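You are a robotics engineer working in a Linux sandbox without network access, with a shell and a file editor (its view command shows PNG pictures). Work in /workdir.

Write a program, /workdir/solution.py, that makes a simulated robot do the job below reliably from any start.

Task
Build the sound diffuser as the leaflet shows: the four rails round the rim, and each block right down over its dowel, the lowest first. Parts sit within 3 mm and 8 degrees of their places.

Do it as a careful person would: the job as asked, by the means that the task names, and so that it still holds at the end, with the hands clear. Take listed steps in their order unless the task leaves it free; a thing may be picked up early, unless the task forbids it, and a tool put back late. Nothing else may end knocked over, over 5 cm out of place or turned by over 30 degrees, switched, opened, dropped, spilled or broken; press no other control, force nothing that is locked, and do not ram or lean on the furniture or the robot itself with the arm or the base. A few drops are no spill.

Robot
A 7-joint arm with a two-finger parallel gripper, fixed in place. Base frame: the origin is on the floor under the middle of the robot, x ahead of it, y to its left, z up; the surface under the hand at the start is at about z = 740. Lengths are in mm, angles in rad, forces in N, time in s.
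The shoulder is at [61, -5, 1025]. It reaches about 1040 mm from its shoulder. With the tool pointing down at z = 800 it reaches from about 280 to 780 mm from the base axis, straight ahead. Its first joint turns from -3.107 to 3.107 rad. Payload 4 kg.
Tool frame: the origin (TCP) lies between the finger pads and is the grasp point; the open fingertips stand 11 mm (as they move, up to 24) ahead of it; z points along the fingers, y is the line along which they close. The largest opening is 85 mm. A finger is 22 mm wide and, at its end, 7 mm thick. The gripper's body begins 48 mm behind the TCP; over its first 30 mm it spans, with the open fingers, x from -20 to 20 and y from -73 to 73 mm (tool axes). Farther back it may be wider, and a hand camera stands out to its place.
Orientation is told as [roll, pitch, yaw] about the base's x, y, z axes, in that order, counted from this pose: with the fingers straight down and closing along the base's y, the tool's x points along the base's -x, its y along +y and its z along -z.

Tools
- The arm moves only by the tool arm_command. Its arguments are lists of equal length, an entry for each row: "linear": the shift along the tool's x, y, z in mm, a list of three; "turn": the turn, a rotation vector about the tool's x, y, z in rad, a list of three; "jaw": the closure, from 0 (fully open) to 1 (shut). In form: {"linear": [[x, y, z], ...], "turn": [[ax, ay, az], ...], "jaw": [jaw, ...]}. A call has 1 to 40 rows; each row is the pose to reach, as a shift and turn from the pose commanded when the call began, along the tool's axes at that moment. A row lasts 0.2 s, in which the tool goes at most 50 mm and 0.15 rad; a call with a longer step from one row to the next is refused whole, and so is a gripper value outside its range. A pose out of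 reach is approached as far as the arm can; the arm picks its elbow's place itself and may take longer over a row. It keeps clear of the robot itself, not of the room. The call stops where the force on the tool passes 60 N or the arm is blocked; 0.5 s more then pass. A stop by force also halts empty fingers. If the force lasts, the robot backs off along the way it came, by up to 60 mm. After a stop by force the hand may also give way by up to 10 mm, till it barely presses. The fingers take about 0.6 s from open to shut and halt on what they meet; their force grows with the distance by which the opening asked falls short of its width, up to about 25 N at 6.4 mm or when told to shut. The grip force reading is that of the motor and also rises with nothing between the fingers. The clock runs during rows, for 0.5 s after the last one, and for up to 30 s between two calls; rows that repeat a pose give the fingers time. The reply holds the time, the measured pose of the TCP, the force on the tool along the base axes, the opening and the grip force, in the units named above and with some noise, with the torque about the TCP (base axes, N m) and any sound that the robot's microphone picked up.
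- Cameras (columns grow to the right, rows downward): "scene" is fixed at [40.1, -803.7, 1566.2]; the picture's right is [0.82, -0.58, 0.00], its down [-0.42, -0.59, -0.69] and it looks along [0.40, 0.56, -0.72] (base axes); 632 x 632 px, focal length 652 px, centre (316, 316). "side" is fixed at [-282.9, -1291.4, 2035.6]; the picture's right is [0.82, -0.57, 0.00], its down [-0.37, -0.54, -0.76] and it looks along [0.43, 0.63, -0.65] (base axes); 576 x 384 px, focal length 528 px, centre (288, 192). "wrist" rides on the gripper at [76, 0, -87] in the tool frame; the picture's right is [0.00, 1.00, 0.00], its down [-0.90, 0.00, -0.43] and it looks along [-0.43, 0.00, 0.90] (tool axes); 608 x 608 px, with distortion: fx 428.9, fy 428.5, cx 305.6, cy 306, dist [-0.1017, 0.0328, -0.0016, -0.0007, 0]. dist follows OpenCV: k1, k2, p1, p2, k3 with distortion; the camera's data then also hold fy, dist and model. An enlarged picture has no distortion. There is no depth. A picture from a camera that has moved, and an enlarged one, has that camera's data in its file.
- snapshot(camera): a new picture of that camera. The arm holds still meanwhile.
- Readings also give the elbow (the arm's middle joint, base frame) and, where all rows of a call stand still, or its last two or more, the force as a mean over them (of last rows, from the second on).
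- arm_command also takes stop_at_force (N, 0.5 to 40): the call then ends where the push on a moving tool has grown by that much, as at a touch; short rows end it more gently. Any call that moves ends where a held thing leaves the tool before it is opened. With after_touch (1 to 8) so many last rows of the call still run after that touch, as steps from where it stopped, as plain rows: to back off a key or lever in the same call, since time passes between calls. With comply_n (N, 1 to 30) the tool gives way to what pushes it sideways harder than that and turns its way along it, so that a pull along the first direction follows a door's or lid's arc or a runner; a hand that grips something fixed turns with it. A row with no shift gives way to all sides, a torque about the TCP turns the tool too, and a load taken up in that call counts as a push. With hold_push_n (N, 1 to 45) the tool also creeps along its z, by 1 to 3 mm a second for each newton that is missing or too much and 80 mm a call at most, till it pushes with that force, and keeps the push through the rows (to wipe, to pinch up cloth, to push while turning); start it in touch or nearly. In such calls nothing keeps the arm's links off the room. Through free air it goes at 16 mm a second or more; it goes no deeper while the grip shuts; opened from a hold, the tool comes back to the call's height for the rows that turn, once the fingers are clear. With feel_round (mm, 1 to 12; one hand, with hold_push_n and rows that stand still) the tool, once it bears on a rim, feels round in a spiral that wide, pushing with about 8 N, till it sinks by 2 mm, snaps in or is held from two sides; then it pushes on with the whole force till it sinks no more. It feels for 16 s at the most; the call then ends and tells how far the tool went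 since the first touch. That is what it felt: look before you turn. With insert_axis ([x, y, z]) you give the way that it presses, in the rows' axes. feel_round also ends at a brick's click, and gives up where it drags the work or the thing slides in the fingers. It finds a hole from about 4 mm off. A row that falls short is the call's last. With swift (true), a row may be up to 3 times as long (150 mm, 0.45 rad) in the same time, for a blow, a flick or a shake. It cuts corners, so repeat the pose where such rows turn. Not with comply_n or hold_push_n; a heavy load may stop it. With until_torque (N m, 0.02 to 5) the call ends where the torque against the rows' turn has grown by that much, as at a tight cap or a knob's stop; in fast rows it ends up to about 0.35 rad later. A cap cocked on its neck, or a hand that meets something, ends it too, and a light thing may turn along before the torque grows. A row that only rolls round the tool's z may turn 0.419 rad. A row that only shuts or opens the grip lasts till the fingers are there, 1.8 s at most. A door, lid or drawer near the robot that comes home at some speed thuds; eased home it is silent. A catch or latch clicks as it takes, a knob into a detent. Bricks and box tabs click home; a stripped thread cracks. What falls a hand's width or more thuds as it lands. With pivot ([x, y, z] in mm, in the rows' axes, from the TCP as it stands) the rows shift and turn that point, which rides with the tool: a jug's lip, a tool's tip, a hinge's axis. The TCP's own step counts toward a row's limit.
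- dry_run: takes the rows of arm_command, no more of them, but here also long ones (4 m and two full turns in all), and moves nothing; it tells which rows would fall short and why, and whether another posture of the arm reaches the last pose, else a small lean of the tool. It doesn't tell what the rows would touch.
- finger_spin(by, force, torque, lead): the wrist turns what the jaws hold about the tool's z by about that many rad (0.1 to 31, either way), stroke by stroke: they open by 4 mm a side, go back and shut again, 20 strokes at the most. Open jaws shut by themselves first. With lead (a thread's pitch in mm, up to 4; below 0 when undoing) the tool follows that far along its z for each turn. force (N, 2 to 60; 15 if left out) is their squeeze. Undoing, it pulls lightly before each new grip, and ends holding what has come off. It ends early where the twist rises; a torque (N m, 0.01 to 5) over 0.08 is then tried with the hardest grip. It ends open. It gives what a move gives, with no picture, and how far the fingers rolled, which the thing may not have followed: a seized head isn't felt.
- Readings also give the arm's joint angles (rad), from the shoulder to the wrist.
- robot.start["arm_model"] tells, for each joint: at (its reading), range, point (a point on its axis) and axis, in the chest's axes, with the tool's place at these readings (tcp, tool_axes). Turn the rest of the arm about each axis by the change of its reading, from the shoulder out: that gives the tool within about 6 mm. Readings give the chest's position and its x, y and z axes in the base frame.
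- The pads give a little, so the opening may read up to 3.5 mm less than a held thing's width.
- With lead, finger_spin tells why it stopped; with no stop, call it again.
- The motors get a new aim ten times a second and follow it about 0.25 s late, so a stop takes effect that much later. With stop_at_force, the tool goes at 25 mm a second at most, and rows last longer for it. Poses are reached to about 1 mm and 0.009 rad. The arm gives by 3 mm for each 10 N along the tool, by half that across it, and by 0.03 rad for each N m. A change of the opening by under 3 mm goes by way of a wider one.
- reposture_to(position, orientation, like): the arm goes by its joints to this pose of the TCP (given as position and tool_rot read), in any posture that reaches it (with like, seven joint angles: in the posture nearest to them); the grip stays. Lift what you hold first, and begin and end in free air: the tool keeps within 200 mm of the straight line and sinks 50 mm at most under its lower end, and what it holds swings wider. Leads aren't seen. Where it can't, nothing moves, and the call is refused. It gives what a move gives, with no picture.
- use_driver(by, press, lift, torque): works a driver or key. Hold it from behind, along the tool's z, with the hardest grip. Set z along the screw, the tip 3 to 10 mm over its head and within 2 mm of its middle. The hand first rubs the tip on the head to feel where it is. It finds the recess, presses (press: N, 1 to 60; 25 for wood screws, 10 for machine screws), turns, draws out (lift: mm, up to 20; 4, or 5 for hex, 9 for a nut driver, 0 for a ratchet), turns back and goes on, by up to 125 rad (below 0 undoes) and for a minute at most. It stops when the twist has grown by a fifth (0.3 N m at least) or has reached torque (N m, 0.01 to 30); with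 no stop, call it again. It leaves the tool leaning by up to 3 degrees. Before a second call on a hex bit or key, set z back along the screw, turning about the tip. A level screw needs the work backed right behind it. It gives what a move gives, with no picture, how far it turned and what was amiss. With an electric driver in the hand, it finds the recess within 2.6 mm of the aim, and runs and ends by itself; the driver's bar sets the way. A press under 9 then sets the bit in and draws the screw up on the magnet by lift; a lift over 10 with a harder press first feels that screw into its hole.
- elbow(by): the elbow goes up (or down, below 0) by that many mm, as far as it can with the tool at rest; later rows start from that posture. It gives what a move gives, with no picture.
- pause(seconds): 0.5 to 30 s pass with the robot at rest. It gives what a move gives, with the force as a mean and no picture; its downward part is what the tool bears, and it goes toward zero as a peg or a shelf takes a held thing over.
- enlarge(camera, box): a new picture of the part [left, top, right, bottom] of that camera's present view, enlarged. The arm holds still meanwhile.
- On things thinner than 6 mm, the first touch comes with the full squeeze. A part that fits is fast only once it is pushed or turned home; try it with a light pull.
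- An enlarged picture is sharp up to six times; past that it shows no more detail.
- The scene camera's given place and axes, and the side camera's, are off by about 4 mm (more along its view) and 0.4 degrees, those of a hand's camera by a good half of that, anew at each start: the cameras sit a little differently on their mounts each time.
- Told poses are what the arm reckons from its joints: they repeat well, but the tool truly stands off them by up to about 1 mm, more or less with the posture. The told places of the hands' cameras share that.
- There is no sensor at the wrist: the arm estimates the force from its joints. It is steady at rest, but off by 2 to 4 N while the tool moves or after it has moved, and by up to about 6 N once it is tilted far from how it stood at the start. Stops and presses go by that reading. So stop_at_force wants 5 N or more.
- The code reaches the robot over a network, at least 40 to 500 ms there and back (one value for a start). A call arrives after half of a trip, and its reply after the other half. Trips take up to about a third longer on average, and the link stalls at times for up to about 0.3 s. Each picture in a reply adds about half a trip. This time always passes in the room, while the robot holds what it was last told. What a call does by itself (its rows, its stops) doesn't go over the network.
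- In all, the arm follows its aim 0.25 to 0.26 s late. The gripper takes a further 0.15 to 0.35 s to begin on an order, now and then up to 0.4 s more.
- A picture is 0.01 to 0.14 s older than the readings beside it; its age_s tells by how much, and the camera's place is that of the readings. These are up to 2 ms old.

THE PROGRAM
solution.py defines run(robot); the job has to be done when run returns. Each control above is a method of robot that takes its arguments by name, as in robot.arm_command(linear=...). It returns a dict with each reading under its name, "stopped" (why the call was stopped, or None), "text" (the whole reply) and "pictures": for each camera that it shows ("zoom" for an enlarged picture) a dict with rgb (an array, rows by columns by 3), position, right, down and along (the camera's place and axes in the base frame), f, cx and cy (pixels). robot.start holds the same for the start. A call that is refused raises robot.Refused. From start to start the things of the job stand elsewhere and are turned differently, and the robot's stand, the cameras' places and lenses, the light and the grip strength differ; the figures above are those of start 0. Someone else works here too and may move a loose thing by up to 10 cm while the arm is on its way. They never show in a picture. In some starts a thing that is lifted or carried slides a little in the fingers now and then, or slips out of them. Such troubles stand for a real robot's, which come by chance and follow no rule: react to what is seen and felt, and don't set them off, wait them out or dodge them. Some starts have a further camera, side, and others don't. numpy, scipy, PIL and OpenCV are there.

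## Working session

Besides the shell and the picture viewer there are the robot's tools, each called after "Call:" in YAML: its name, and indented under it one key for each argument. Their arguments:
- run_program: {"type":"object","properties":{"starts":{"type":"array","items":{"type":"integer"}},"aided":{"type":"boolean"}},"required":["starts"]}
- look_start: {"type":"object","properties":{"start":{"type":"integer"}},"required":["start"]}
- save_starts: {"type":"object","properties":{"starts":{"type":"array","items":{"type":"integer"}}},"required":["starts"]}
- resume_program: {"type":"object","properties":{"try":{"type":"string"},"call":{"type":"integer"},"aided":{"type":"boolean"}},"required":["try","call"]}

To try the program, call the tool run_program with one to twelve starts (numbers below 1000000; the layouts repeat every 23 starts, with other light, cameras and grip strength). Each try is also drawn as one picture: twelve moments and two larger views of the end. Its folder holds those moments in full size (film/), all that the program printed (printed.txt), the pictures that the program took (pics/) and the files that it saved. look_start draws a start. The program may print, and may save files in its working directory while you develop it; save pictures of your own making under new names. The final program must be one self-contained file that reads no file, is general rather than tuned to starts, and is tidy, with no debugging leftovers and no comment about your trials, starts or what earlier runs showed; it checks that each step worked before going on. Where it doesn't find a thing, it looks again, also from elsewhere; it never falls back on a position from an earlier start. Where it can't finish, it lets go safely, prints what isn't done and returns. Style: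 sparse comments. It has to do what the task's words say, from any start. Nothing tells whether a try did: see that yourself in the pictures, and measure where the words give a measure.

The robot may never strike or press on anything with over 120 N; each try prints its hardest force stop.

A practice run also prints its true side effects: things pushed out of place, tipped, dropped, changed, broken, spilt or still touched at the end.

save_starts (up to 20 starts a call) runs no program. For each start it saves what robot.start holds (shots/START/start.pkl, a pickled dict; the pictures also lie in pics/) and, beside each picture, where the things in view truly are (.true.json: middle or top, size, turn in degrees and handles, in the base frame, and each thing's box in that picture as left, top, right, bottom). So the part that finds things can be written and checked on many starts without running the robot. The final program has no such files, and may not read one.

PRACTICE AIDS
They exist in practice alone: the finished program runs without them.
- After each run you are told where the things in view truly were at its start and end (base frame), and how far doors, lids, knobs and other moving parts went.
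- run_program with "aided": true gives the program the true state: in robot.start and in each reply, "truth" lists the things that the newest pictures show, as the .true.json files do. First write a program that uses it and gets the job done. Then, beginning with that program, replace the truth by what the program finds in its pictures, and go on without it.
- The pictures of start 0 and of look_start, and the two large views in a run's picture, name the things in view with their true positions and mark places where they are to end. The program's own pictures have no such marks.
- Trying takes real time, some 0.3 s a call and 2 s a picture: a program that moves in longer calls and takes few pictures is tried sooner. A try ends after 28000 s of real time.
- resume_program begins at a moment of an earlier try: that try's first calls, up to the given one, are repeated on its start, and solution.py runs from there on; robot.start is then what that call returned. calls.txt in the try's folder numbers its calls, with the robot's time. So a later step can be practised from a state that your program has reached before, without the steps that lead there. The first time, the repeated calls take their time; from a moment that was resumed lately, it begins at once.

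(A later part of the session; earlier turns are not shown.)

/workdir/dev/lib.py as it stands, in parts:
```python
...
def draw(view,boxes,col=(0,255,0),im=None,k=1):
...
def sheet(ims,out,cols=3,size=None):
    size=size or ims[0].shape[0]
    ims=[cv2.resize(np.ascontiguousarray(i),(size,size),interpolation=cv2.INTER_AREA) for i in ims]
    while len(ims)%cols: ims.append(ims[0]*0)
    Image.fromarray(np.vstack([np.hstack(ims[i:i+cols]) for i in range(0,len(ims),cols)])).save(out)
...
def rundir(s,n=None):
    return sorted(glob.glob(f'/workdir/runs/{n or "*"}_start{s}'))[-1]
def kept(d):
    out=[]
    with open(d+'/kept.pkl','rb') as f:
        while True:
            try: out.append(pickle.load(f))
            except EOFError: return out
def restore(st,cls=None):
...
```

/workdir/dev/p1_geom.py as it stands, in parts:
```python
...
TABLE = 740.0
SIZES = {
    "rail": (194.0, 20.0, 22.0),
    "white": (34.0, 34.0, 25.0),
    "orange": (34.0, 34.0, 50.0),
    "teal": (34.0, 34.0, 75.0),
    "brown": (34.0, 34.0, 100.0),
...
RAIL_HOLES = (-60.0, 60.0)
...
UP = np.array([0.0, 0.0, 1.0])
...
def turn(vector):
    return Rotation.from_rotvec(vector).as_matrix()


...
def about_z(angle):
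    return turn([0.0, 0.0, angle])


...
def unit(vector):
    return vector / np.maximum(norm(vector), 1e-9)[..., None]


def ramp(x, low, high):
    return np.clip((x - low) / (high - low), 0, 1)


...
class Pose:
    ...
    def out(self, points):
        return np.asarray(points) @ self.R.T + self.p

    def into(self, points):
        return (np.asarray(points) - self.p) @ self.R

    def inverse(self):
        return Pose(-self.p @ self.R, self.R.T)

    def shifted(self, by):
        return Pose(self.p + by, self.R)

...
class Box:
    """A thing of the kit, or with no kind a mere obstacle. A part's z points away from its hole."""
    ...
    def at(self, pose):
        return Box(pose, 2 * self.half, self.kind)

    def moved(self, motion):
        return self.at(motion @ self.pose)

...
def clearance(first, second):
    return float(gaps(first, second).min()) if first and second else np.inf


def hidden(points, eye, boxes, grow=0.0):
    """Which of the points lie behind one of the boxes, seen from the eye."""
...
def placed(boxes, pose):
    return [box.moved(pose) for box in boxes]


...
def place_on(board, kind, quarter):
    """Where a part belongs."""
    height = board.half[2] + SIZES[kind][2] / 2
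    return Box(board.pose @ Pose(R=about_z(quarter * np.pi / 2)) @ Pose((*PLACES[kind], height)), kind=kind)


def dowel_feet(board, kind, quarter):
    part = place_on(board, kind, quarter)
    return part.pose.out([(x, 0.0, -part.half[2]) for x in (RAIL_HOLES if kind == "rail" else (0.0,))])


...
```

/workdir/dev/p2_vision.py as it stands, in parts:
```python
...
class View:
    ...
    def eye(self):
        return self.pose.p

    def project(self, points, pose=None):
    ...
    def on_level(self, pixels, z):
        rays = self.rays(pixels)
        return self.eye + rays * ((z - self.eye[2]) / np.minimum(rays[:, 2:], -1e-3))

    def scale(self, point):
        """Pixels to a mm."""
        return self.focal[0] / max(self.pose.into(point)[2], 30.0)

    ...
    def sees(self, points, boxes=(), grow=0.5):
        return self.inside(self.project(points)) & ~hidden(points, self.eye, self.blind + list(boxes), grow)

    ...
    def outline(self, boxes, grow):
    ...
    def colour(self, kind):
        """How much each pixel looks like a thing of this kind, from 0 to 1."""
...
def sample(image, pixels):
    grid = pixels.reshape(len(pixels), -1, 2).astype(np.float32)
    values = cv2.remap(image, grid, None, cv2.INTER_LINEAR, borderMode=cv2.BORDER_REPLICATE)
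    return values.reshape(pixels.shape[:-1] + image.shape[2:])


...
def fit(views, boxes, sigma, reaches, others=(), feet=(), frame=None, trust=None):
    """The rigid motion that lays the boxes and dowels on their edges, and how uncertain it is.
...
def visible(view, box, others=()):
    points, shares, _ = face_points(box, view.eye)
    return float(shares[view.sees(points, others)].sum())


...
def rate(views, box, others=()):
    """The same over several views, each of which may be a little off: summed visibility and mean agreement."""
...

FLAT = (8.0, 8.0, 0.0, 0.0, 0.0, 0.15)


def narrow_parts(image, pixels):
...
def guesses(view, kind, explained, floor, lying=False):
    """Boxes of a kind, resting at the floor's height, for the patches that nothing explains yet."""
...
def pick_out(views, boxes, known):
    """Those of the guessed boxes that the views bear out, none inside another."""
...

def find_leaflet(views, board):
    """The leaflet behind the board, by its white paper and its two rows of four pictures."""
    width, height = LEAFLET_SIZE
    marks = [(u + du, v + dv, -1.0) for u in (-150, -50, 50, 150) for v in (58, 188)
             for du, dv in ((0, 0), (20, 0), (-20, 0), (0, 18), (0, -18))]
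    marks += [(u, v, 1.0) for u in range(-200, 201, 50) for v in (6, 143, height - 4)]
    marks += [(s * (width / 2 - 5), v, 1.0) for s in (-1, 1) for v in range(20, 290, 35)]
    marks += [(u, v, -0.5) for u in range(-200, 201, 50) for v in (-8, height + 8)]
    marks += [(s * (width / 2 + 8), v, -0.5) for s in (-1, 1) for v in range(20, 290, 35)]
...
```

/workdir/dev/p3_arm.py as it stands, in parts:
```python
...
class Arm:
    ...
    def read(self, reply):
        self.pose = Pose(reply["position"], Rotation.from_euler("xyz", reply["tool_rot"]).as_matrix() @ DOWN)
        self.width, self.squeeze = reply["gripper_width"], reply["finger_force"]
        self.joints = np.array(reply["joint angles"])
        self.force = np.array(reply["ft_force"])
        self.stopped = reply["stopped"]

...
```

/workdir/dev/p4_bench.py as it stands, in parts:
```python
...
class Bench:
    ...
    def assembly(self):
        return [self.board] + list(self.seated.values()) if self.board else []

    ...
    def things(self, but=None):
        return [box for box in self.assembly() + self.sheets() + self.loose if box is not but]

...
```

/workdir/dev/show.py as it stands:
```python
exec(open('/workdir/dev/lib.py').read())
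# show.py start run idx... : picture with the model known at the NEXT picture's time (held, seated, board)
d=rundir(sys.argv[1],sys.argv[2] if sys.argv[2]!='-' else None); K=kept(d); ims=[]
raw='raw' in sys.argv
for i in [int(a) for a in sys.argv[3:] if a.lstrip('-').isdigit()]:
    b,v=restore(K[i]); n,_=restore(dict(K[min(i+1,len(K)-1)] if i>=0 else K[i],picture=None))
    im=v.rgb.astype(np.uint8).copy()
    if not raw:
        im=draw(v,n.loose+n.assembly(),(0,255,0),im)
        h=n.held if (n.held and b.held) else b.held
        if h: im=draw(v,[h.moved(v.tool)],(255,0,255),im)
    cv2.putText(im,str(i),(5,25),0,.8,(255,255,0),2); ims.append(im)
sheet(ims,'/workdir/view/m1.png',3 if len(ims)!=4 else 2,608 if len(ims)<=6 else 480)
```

View /workdir/view/m1.png

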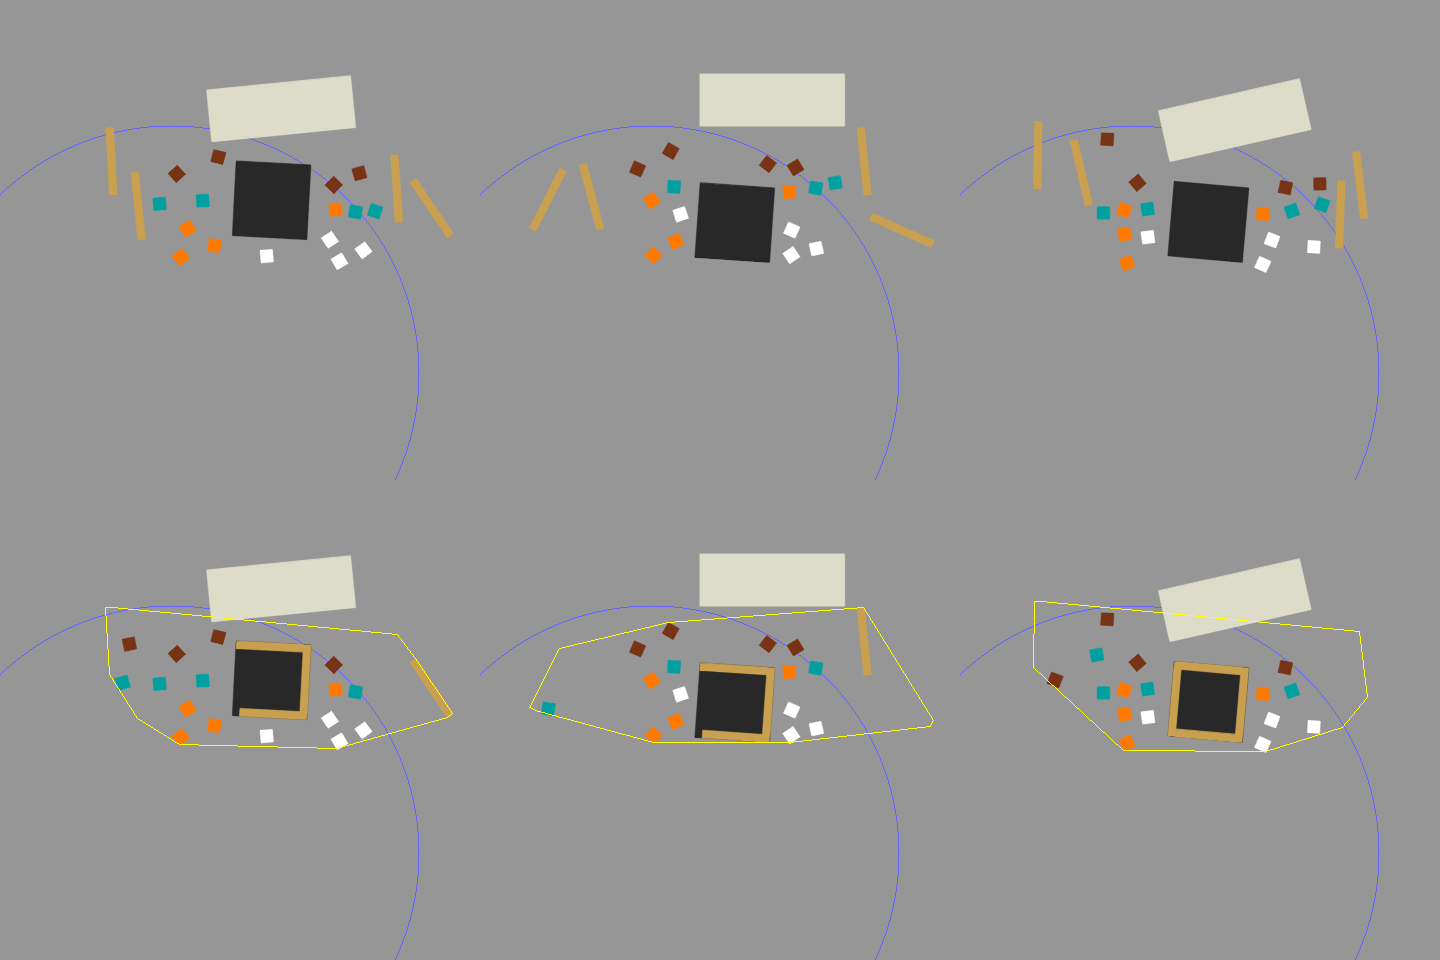

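```bash
cd /workdir; cp -r dev /tmp/dev_bak1; python3 - <<'E'
p='dev/p1_geom.py'; s=open(p).read()
s=s.replace('''def dowel_feet(board, kind, quarter):
    part = place_on(board, kind, quarter)
    return part.pose.out([(x, 0.0, -part.half[2]) for x in (RAIL_HOLES if kind == "rail" else (0.0,))])
''','''def holes(part):
    return part.pose.out([(x, 0.0, -part.half[2]) for x in (RAIL_HOLES if part.kind == "rail" else (0.0,))])


def dowel_feet(board, kind, quarter):
    return holes(place_on(board, kind, quarter))
''')
open(p,'w').write(s)
p='dev/p2_vision.py'; s=open(p).read()
s=s.replace('''def find_leaflet(views, board):''','''def hole_signs(view, part, others):
    """For each of the part's holes that the view should show: up to 1 if there is a dark spot, to -1 if not."""
    angles = np.arange(10) * np.pi / 5
    ring = np.c_[np.cos(angles), np.sin(angles)] @ part.pose.R[:, :2].T
    signs = []
    for hole in holes(part):
        pixels = -8 * (unit(view.eye - hole) @ part.pose.R[:, 2]) * view.scale(hole)
        if pixels > 3.5 and view.sees(hole + 8 * ring, others).all():
            inner, outer = (sample(view.light, view.project(hole + r * ring)) for r in (2.0, 8.0))
            darker = np.percentile(outer, 25) - np.percentile(inner, 20)
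            trace("hole", part.kind, round(pixels, 1), round(darker, 2)) if darker > 0.1 else None  # dev
            signs.append(np.clip((darker - 0.22) / 0.12, -1, 1) * ramp(pixels, 2.0, 7.0))
    return signs


def oriented(views, part, others):
    """The part, turned in its place so that its hole is where the views show it, or where they don't rule it out."""
    count = 4 if part.kind == "rail" else 2
    options = [part.at(part.pose @ Pose(R=turn([2 * np.pi * k / count, 0.0, 0.0]))) for k in range(count)]
    votes = [sum(sum(hole_signs(view, option, others)) for view in views) + 0.3 * (k == 0)
             for k, option in enumerate(options)]
    best = options[int(np.argmax(votes))]
    return best.pose.shifted((part.bottom - best.bottom) * UP)


def swarm(marks, places, turns, step):
    """Poses, the best first, that bring points onto high values; marks are of view, picture of values and points."""
    random = np.random.default_rng(0)

    def score(p, R):
        return sum(sample(image, view.project(points @ R.transpose(0, 2, 1) + p[:, None])).mean(1)
                   for view, image, points in marks)

    marks = [(view, np.pad(cv2.GaussianBlur(np.float32(image), (0, 0), 3)[1:-1, 1:-1], 1), points)
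             for view, image, points in marks]
    best = np.argsort(-score(places, turns))[:30]
    p, R = places[best], turns[best]
    for size in 0.8 ** np.arange(12):
        change = size * random.normal(size=(len(p), 30, 6)) * step
        change[:, 0] = 0
        p = (p[:, None] + change[..., :3]).reshape(-1, 3)
        R = turn(change[..., 3:].reshape(-1, 3)) @ np.repeat(R, 30, axis=0)
        scores = score(p, R)
        best = scores.reshape(-1, 30).argmax(1) + np.arange(0, len(p), 30)
        p, R, scores = p[best], R[best], scores[best]
    return [Pose(p[k], R[k]) for k in np.argsort(-scores)]


def find_fallen(views, kind, known):
    """A part that lies at any height and in any attitude, if there is one that nothing known explains."""
    half = np.array(SIZES[kind]) / 2
    points = np.array(list(itertools.product(*(np.linspace(2 - h, h - 2, int(2.5 + h / 14)) for h in half))))
    alike = [box for box in known if box.kind in (kind, None) or {box.kind, kind} == {"orange", "brown"}]
    boards = [box for box in known if box.kind == "board"]
    marks, spots = [], []
    for view in views:
        like = view.colour("warm" if kind in ("orange", "brown") else kind)
        unlike = 1 - like
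        if kind == "white":
            grey = ramp(np.hypot(view.red, view.yellow), 0.26, 0.16) * ramp(view.light, -0.55, -0.35)
            like, unlike = np.maximum(like, 0.7 * grey * view.outline(boards, -3.0)), unlike * (1 - 0.8 * grey)
        screened = view.outline([box for box in known if box not in boards], 1.0)
        marks.append((view, view.free * (like * ~view.outline(alike, 1.5) - unlike * ~screened), points))
        spots += [view.on_level([pixels.mean(0)], TABLE + z)[0]
                  for pixels, _ in patches(view, kind, alike) for z in range(12, 140, 12)]
    if not spots:
        return None
    random = np.random.default_rng(0)
    places = random.choice(spots, 4000) + random.normal(0, 0.25 * half.max(), (4000, 3)) * (1, 1, 0.3)
    found = []
    for pose in swarm(marks, places, Rotation.random(4000, random_state=0).as_matrix(), (7, 7, 7, 0.25, 0.25, 0.25)):
        box = Box(pose, kind=kind)
        if len(found) < 8 and box.bottom > TABLE - 8 and clearance([box], known) > -8:
            box = box.moved(fit(views, [box], TUMBLED, (5.0, 4.0, 2.5, 1.5), known)[0])
            seen, box.quality = rate(views, box, known)
            box.quality *= seen > 0.8 and box.bottom > TABLE - 3 and clearance([box], known) > -3
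            found.append(box)
    best = max(found, key=lambda box: box.quality, default=None)
    return best if best and best.quality > 0.55 else None


def find_moved(views, assembly):
    """The motion by which the board and all on it have been pushed over the table, roughly."""
    board, parts = assembly[0], assembly[1:]
    grid = np.array([(x, y, board.half[2]) for x in np.linspace(-100, 100, 9) for y in np.linspace(-100, 100, 9)])
    rim = grid[np.abs(grid[:, :2]).max(1) == 100] * (1.16, 1.16, 1)
    bare = grid[~hidden(board.pose.out(grid), board.p + 1e4 * UP, parts)]
    marks = [mark for view in views for mark in ((view, view.colour("board") * view.free, bare),
                                                 (view, -0.5 * view.colour("board") * view.free, rim))]
    for kind in {part.kind for part in parts}:
        tops = np.vstack([part.pose.out(Box.SIGNS[1::2] * part.half * (0.8, 0.7, 1)) for part in parts if part.kind == kind])
        marks += [(view, 0.5 * view.colour(kind) * view.free, board.pose.into(tops)) for view in views]
    change = np.random.default_rng(0).uniform(-1, 1, (4000, 6)) * (130, 130, 0, 0, 0, np.pi / 4)
    pose = swarm(marks, board.p + change[:, :3], turn(change[:, 3:]) @ board.pose.R, (10, 10, 0, 0, 0, 0.1))[0]
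    return pose @ board.pose.inverse()


def find_leaflet(views, board):''')
s=s.replace('''FLAT = (8.0, 8.0, 0.0, 0.0, 0.0, 0.15)
''','''FLAT = (8.0, 8.0, 0.0, 0.0, 0.0, 0.15)
TUMBLED = (5.0, 5.0, 5.0, 0.2, 0.2, 0.2)
''')
open(p,'w').write(s)
E
cat > dev/t18.py <<'E'
exec(open('/workdir/dev/lib.py').read())
K=kept(rundir(9,'014')); ims=[]
def trace(*a): print('   ',*a)
for kind,i0 in (('brown',15),('teal',19),('orange',23),('white',27),('white',31),('orange',35),('teal',39),('white',43)):
    b,_=restore(K[i0]); views=[restore(K[i])[1] for i in range(i0,i0+4)]
    if i0==15: extra=[]
    b.loose=[x for x in b.loose if x.kind]+extra
    t=time.time(); box=find_fallen(views,kind,b.things())
    print(kind,i0,box and (box.p,round(box.quality,2),box.pose.R[2]),round(time.time()-t,1))
    if box:
        box.pose=oriented(views,box,b.things()); print('  ->',box.pose.R[2]); 
        if i0 not in (15,19): extra.append(box)
        v=max(views,key=lambda v:visible(v,box,b.things())); im=draw(v,[box],k=2); c=v.project(box.p)*2
        for h in holes(box): cv2.circle(im,tuple(int(x) for x in v.project(h)*2),4,(255,0,255),1)
        ims.append(cv2.getRectSubPix(im,(360,360),tuple(map(float,c))))
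sheet(ims,'/workdir/view/m1.png',4)
E
python3 dev/t18.py
```

```text
brown 15 (array([ 384.57, -261.68,  790.27]), 0.83, array([ 0., -0.,  1.])) 1.9
  -> [ 0. -0.  1.]
teal 19 (array([ 710.27, -245.97,  777.61]), 0.89, array([-0.,  0.,  1.])) 2.1
  -> [-0.  0.  1.]
orange 23 (array([344.03, 351.1 , 757.19]), 0.92, array([ 0.01, -1.  ,  0.  ])) 1.0
    hole orange 5.3 1.42
  -> [ 0.01  1.   -0.  ]
white 27 (array([ 463.8 , -200.09,  759.44]), 0.56, array([-0.07, -0.99,  0.13])) 1.9
  -> [-0.07 -0.99  0.13]
white 31 None 1.9
orange 35 (array([445.65, -86.45, 757.36]), 0.93, array([ 1.  , -0.01, -0.  ])) 1.2
  -> [1.   0.01 0.  ]
teal 39 (array([560.16, 115.07, 777.26]), 0.92, array([-1.  ,  0.01, -0.  ])) 2.0
    hole teal 4.9 0.35
  -> [-1.   -0.01  0.  ]
white 43 None 0.6
```

View /workdir/view/m1.png

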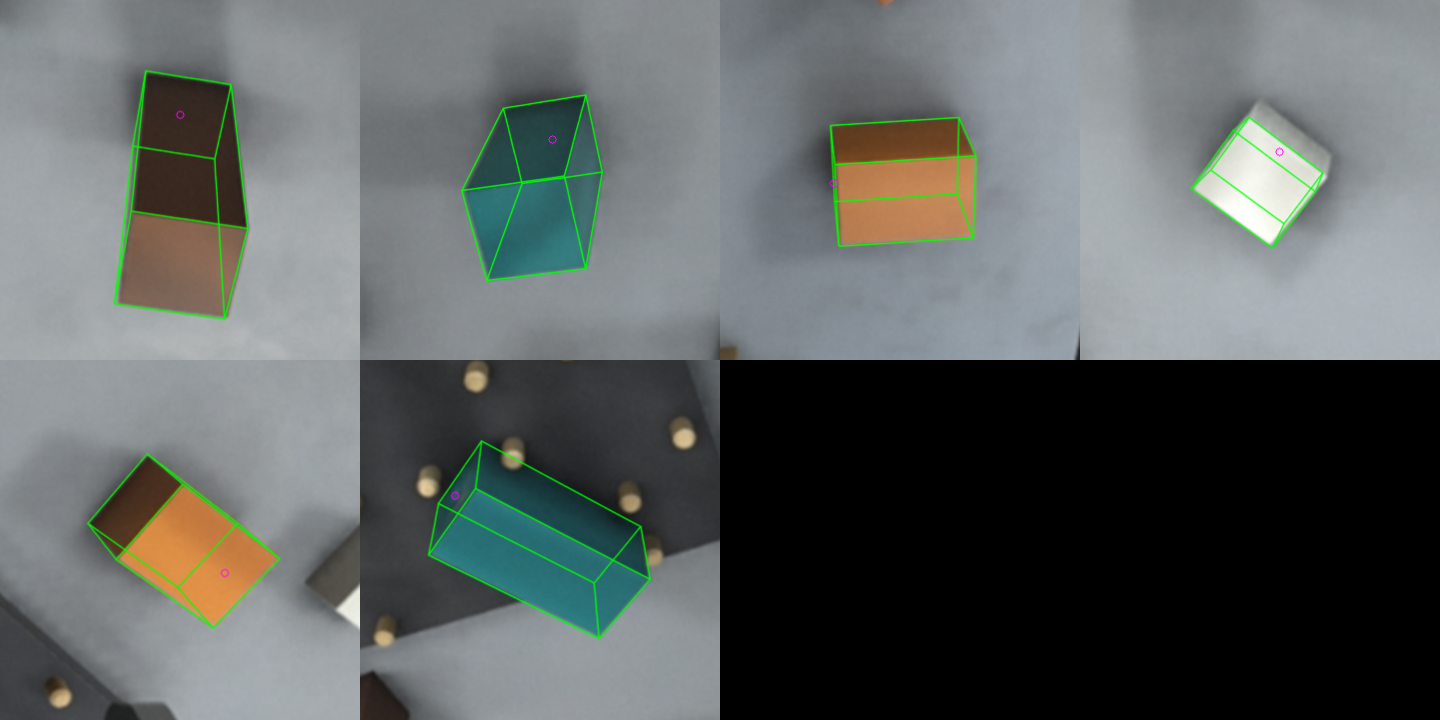

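```bash
cd /workdir; cat > dev/t19.py <<'E'
exec(open('/workdir/dev/lib.py').read())
K=kept(rundir(9,'014')); ims=[]
def trace(*a): print('   ',*a)
def crop(views,box,known):
    v=max(views,key=lambda v:visible(v,box,known)); im=draw(v,[box],k=2); c=v.project(box.p)*2
    ims.append(cv2.getRectSubPix(im,(300,300),tuple(map(float,c))))
for kind,i0 in (('white',27),('white',31),('white',43),('orange',23),('orange',35)):
    b,_=restore(K[i0]); views=[restore(K[i])[1] for i in range(i0,i0+4)]
    b.loose=[x for x in b.loose if x.kind]; known=b.things()
    t=time.time(); new=[x for v in views for lying in (False,True) for x in guesses(v,kind,known,TABLE,lying)]
    print(kind,i0,len(new))
    for box in pick_out(views,new,known):
        box.pose=oriented(views,box,known); print('  ->',box.p,round(box.quality,2),box.pose.R[2],round(time.time()-t,1)); crop(views,box,known)
K=kept(rundir(0,'013'))
b,_=restore(dict(K[-1],picture=None)); views=[restore(k)[1] for k in K[-5:-1]]
for key in list(b.seated):
    known=b.things(but=b.seated[key]); t=time.time()
    box=find_fallen(views,key[0],known)
    print(key,box and (b.seated[key].pose.into(box.p),round(box.quality,2),box.pose.R[2]),round(sum(visible(v,b.seated[key],known) for v in views),1),round(time.time()-t,1))
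for i in (30,45,60,80,100,-2):
    b,v=restore(K[i]); vs=views if i<0 else [restore(K[j])[1] for j in range(i-6,i+1) if restore(K[j])[1].sees(b.board.p[None]+20*UP)[0]]
    if i>0: b,_=restore(K[i-6])
    m=Pose(b.board.p+(60,-70,0),about_z(.4))@Pose(-b.board.p)
    t=time.time(); r=find_moved(vs,placed(b.assembly(),m))@m
    print(i,len(vs),len(b.seated),r.out(b.board.p)-b.board.p,round(r.yaw,3),round(time.time()-t,1))
sheet(ims,'/workdir/view/m1.png',5)
E
python3 dev/t19.py
```

```text
white 27 14
  -> [ 462.73 -200.75  752.5 ] 0.85 [0. 0. 1.] 1.9
white 31 11
  -> [353.6   67.17 752.5 ] 0.9 [0. 0. 1.] 2.2
white 43 3
    hole white 8.0 1.13
    hole white 11.1 1.26
    hole white 8.9 1.31
    hole white 6.9 0.94
  -> [748.76 303.28 752.5 ] 0.94 [ 0.  0. -1.] 1.6
orange 23 14
    hole orange 5.2 1.35
  -> [344.03 351.17 757.  ] 0.94 [-1.  0. -0.] 1.7
orange 35 12
  -> [445.51 -86.47 757.  ] 0.96 [-1.  0.  0.] 1.4
('rail', 3) None 1.4 1.2
('rail', 2) None 1.7 1.1
('rail', 1) None 1.6 1.1
('rail', 0) None 1.5 0.6
('white', 0) None 3.5 0.6
('white', 3) None 3.6 0.6
('white', 1) None 3.7 1.0
('white', 2) None 3.5 1.1
('orange', 3) (array([ 0.16,  0.33, -0.32]), 0.94, array([-0.02, -0.  , -1.  ])) 3.6 1.9
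('orange', 0) (array([ 0.61,  0.36, -0.31]), 0.94, array([-0.02,  0.01, -1.  ])) 3.6 1.8
('orange', 2) (array([-0.28,  0.19, -0.32]), 0.93, array([ 0.01, -0.01,  1.  ])) 3.6 1.6
('orange', 1) (array([ 0.26, -0.03, -0.65]), 0.88, array([ 0.  , -0.02, -1.  ])) 3.6 1.6
('teal', 3) None 3.7 0.4
('teal', 0) None 3.5 0.6
('teal', 2) None 3.8 0.7
('teal', 1) None 3.6 0.5
('brown', 0) None 3.7 0.9
('brown', 3) None 3.7 0.9
('brown', 1) None 3.8 0.7
('brown', 2) None 3.7 0.7
30 7 1 [  -2.22 -107.14    0.  ] 0.853 2.7
45 2 3 [ 19.49 -11.21  -0.  ] -0.48 0.8
60 4 5 [-24.23 -25.95   0.  ] 0.677 0.8
80 1 8 [-1.61 -2.83  0.  ] 0.004 0.2
100 1 11 [-0.12  3.38  0.  ] 0.015 0.2
-2 4 20 [ 0.33 -0.17  0.  ] 0.003 1.0
```

View /workdir/view/m1.png

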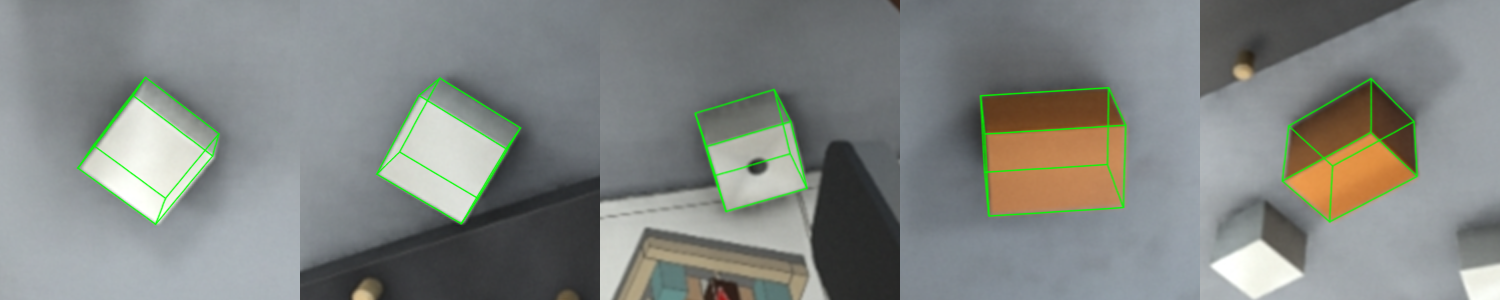

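```bash
cd /workdir; python3 - <<'E'
p='dev/p2_vision.py'; s=open(p).read()
a=s.index("def swarm("); b=s.index("def find_leaflet(")
s=s[:a]+'''def overlay(view, values, points):
    """A score for poses: the mean of a picture of values where a body's points fall."""
    values = np.pad(cv2.GaussianBlur(np.float32(values * view.free), (0, 0), 3)[1:-1, 1:-1], 1)
    return lambda p, R: sample(values, view.project(points @ R.transpose(0, 2, 1) + p[:, None])).mean(1)


def intrusion(boxes, points, weight):
    """A score for poses that counts against a body's points lying in the table or in the boxes."""
    def score(p, R):
        spots = points @ R.transpose(0, 2, 1) + p[:, None]
        depth = TABLE - spots[..., 2]
        for box in boxes:
            depth = np.maximum(depth, (box.half - np.abs(box.pose.into(spots))).min(-1))
        return -weight * ramp(depth, -1.0, 6.0).mean(1)
    return score


def swarm(scores, places, turns, step):
    """The best of many poses, each improved by random steps; the best first."""
    random = np.random.default_rng(0)
    best = np.argsort(-sum(score(places, turns) for score in scores))[:30]
    p, R = places[best], turns[best]
    for size in 0.82 ** np.arange(14):
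        change = size * random.normal(size=(len(p), 30, 6)) * step
        change[:, 0] = 0
        p = (p[:, None] + change[..., :3]).reshape(-1, 3)
        R = turn(change[..., 3:].reshape(-1, 3)) @ np.repeat(R, 30, axis=0)
        total = sum(score(p, R) for score in scores)
        best = total.reshape(-1, 30).argmax(1) + np.arange(0, len(p), 30)
        p, R, total = p[best], R[best], total[best]
    return [Pose(p[k], R[k]) for k in np.argsort(-total)]


def find_fallen(views, kind, known):
    """A part that lies at any height and in any attitude, if there is one that nothing known explains."""
    half = np.array(SIZES[kind]) / 2
    points = np.array(list(itertools.product(*(np.linspace(2 - h, h - 2, int(2.5 + h / 14)) for h in half))))
    alike = [box for box in known if box.kind in (kind, None) or {box.kind, kind} == {"orange", "brown"}]
    boards = [box for box in known if box.kind == "board"]
    scores, spots = [], []
    for view in views:
        like = view.colour("warm" if kind in ("orange", "brown") else kind)
        unlike = 1 - like
        if kind == "white":
            grey = ramp(np.hypot(view.red, view.yellow), 0.26, 0.16) * ramp(view.light, -0.55, -0.35)
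            like, unlike = np.maximum(like, 0.7 * grey * view.outline(boards, -3.0)), unlike * (1 - 0.8 * grey)
        screened = view.outline([box for box in known if box not in boards], 1.0)
        scores.append(overlay(view, like * ~view.outline(alike, 1.5) - unlike * ~screened, points))
        spots += [view.on_level([pixels.mean(0)], TABLE + z)[0]
                  for pixels, _ in patches(view, kind, alike) for z in range(12, 140, 12)]
    if not spots:
        return None
    scores.append(intrusion(known, points, 1.5 * len(views)))
    random = np.random.default_rng(0)
    places = random.choice(spots, 4000) + random.normal(0, 0.25 * half.max(), (4000, 3)) * (1, 1, 0.3)
    poses = swarm(scores, places, Rotation.random(4000, random_state=0).as_matrix(), (7, 7, 7, 0.25, 0.25, 0.25))[:8]
    if kind == "white":
        poses += [pose @ Pose(R=turn(np.pi / 2 * axis)) for pose in poses[:3] for axis in np.eye(3)[:2]]
    found = []
    for pose in poses:
        box = Box(pose, kind=kind)
        box = box.moved(fit(views, [box], TUMBLED, (5.0, 4.0, 2.5, 1.5), known)[0])
        seen, box.quality = rate(views, box, known)
        trace("fallen", kind, pose.p, box.p, box.pose.R[2], round(seen, 1), round(box.quality, 2), round(clearance([box], known), 1))  # dev
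        if seen > 0.8 and box.quality > 0.62 and box.bottom > TABLE - 3 and clearance([box], known) > -3:
            found.append(box)
    return max(found, key=lambda box: box.quality, default=None)


def find_moved(views, assembly):
    """The motion by which the board and all on it have been pushed over the table, roughly."""
    board, parts = assembly[0], assembly[1:]
    grid = np.array([(x, y, board.half[2]) for x in np.linspace(-100, 100, 9) for y in np.linspace(-100, 100, 9)])
    rim = grid[np.abs(grid[:, :2]).max(1) == 100] * (1.16, 1.16, 1)
    bare = grid[~hidden(board.pose.out(grid), board.p + 1e4 * UP, parts)]
    scores = [overlay(view, weight * view.colour("board"), points)
              for view in views for weight, points in ((1.0, bare), (-0.5, rim))]
    for kind in {part.kind for part in parts}:
        tops = [part.pose.out(Box.SIGNS[1::2] * part.half * (0.8, 0.7, 1)) for part in parts if part.kind == kind]
        scores += [overlay(view, 0.5 * view.colour(kind), board.pose.into(np.vstack(tops))) for view in views]
    change = np.random.default_rng(0).uniform(-1, 1, (4000, 6)) * (130, 130, 0, 0, 0, np.pi / 4)
    pose = swarm(scores, board.p + change[:, :3], turn(change[:, 3:]) @ board.pose.R, (10, 10, 0, 0, 0, 0.1))[0]
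    return pose @ board.pose.inverse()


'''+s[b:]
open(p,'w').write(s)
E
cat > dev/t20.py <<'E'
exec(open('/workdir/dev/lib.py').read())
V=len(sys.argv)>1
def trace(*a):
    if V: print('   ',*a)
K=kept(rundir(0,'013'))
b,_=restore(dict(K[-1],picture=None)); views=[restore(k)[1] for k in K[-5:-1]]
for key in (list(b.seated)[::2] if not V else [(sys.argv[1],0)]):
    known=b.things(but=b.seated[key]); t=time.time()
    box=find_fallen(views,key[0],known)
    print(key,box and (b.seated[key].pose.into(box.p),round(box.quality,2),box.pose.R[2]),b.seated[key].p,round(time.time()-t,1))
if not V:
  for d,idx in ((rundir(0,'013'),(9,11,12,14)),(rundir(39,'013'),(9,11,12,14)),(rundir(9,'014'),(31,32,33,34)),(rundir(9,'014'),(39,40,41,42))):
    K=kept(d); b,_=restore(K[max(15,idx[0])]); vs=[restore(K[j])[1] for j in idx]
    for sh,a in (((60,-70,0),.4),((-90,20,0),-.6),((0,0,0),0)):
        m=Pose(b.board.p+sh,about_z(a))@Pose(-b.board.p)
        t=time.time(); r=find_moved(vs,placed(b.assembly(),m))@m
        print(len(vs),len(b.seated),r.out(b.board.p)-b.board.p,round(r.yaw,3),round(time.time()-t,1))
E
python3 dev/t20.py; python3 dev/t20.py teal; python3 dev/t20.py white; python3 dev/show.py 0 013 -5 -4 -3 -2
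```

```text
('rail', 3) None [ 573.89 -125.58  771.57] 4.2
('rail', 1) (array([ 0.32, -0.26, -0.2 ]), 0.84, array([-0.  , -0.01,  1.  ])) [ 381.15 -166.15  771.08] 3.7
('white', 0) None [ 511.78 -142.19  772.92] 1.7
('white', 1) None [ 473.62 -111.39  772.79] 1.6
('orange', 3) (array([ 0.15,  0.38, -0.29]), 0.95, array([0.  , 0.02, 1.  ])) [ 515.86 -176.58  785.45] 1.9
('orange', 2) (array([-0.28,  0.2 , -0.32]), 0.93, array([ 0.01, -0.01, -1.  ])) [ 446.28 -184.13  785.27] 1.9
('teal', 3) (array([0.87, 0.1 , 0.09]), 0.77, array([-0.01,  0.  ,  1.  ])) [ 554.21 -207.69  798.07] 2.3
('teal', 2) None [ 415.15 -222.69  797.71] 3.4
('brown', 0) (array([ 0.23,  0.21, -0.09]), 0.89, array([0., 0., 1.])) [ 547.24 -139.08  810.51] 4.2
('brown', 1) (array([-3.16, -0.27,  0.45]), 0.83, array([-0.01, -0.  , -1.  ])) [469.33 -73.58 810.26] 4.4
4 0 [1.16 2.01 0.  ] 0.105 1.4
4 0 [0.83 2.1  0.  ] -1.461 1.7
4 0 [1.05 1.99 0.  ] 0.106 1.8
4 0 [ 1.25 -0.33  0.  ] 0.068 1.7
4 0 [ 1.06 -0.38  0.  ] 0.065 1.2
4 0 [ 0.99 -0.49  0.  ] 0.065 1.1
4 0 [-4.96  5.11  0.  ] 0.002 1.1
4 0 [-4.97  5.11  0.  ] 0.001 0.8
4 0 [-5.04  5.04  0.  ] 0.001 1.2
4 0 [1.12 1.08 0.  ] 0.053 1.6
4 0 [5.84 4.25 0.  ] -1.57 1.7
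4 0 [1.24 1.05 0.  ] 0.055 1.8
    fallen teal [540.46 -67.45 798.06] [539.71 -69.46 798.04] [-0.  0.  1.] 3.5 0.71 0.1
    fallen teal [539.89 -67.3  797.41] [539.71 -69.46 798.04] [ 0.  0. -1.] 3.5 0.71 0.1
    fallen teal [540.12 -67.12 799.11] [539.71 -69.46 798.05] [ 0.  0. -1.] 3.5 0.71 0.1
    fallen teal [540.14 -67.83 803.95] [539.82 -68.   797.53] [ 0.04  0.   -1.  ] 3.5 0.67 -1.1
    fallen teal [538.81 -64.2  801.48] [539.65 -67.18 797.53] [-0.07  0.    1.  ] 3.5 0.61 -2.9
    fallen teal [538.47 -67.8  811.72] [537.73 -65.08 803.72] [-0.28 -0.02 -0.96] 3.5 0.43 -13.0
    fallen teal [538.92 -68.28 812.2 ] [537.52 -65.3  804.55] [0.02 0.28 0.96] 3.5 0.44 -12.3
    fallen teal [539.41 -68.23 811.7 ] [537.65 -65.2  803.97] [-0.02 -0.28  0.96] 3.5 0.43 -12.8
('teal', 0) (array([0.2 , 0.09, 0.11]), 0.71, array([ 0.,  0., -1.])) [539.52 -69.57 797.94] 3.0
    fallen white [ 203.32 -281.    763.3 ] [ 204.41 -281.01  762.43] [ 0.61  0.26 -0.75] 1.0 0.27 154.8
    fallen white [ 203.15 -280.95  763.36] [ 205.05 -280.97  761.6 ] [0.25 0.66 0.71] 1.0 0.36 154.5
    fallen white [ 203.67 -280.47  763.62] [ 204.15 -277.27  761.25] [ 0.34 -0.6  -0.73] 1.0 0.36 153.6
    fallen white [ 203.11 -280.64  763.16] [ 203.63 -277.32  761.3 ] [-0.58 -0.34 -0.74] 1.0 0.36 154.1
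    fallen white [ 203.67 -280.84  763.57] [ 203.63 -281.02  764.11] [ 0.32 -0.8  -0.51] 1.0 0.21 156.4
    fallen white [ 203.54 -280.39  763.55] [ 205.2  -280.64  762.09] [-0.65  0.25  0.72] 1.0 0.36 154.1
    fallen white [ 203.57 -280.44  763.69] [ 204.82 -279.08  760.94] [ 0.65 -0.3   0.7 ] 1.0 0.27 153.8
    fallen white [ 202.53 -280.73  763.16] [ 203.17 -277.11  761.29] [ 0.75 -0.29  0.6 ] 1.0 0.25 155.9
    fallen white [ 203.32 -281.    763.3 ] [ 204.04 -282.1   763.68] [ 0.68 -0.62 -0.39] 1.0 0.09 153.5
    fallen white [ 203.32 -281.    763.3 ] [ 202.7  -280.74  763.63] [0.72 0.27 0.64] 1.0 0.23 157.3
    fallen white [ 203.15 -280.95  763.36] [ 202.1  -278.86  763.61] [ 0.27  0.7  -0.66] 1.0 0.23 156.7
    fallen white [ 203.15 -280.95  763.36] [ 203.39 -283.46  764.54] [-0.69  0.66  0.31] 1.0 0.18 153.6
    fallen white [ 203.67 -280.47  763.62] [ 201.17 -276.16  763.16] [ 0.3  -0.69  0.66] 1.0 0.23 156.8
    fallen white [ 203.67 -280.47  763.62] [ 203.95 -284.92  765.69] [ 0.67 -0.69  0.27] 1.0 0.18 153.1
('white', 0) None [ 511.78 -142.19  772.92] 2.3
```

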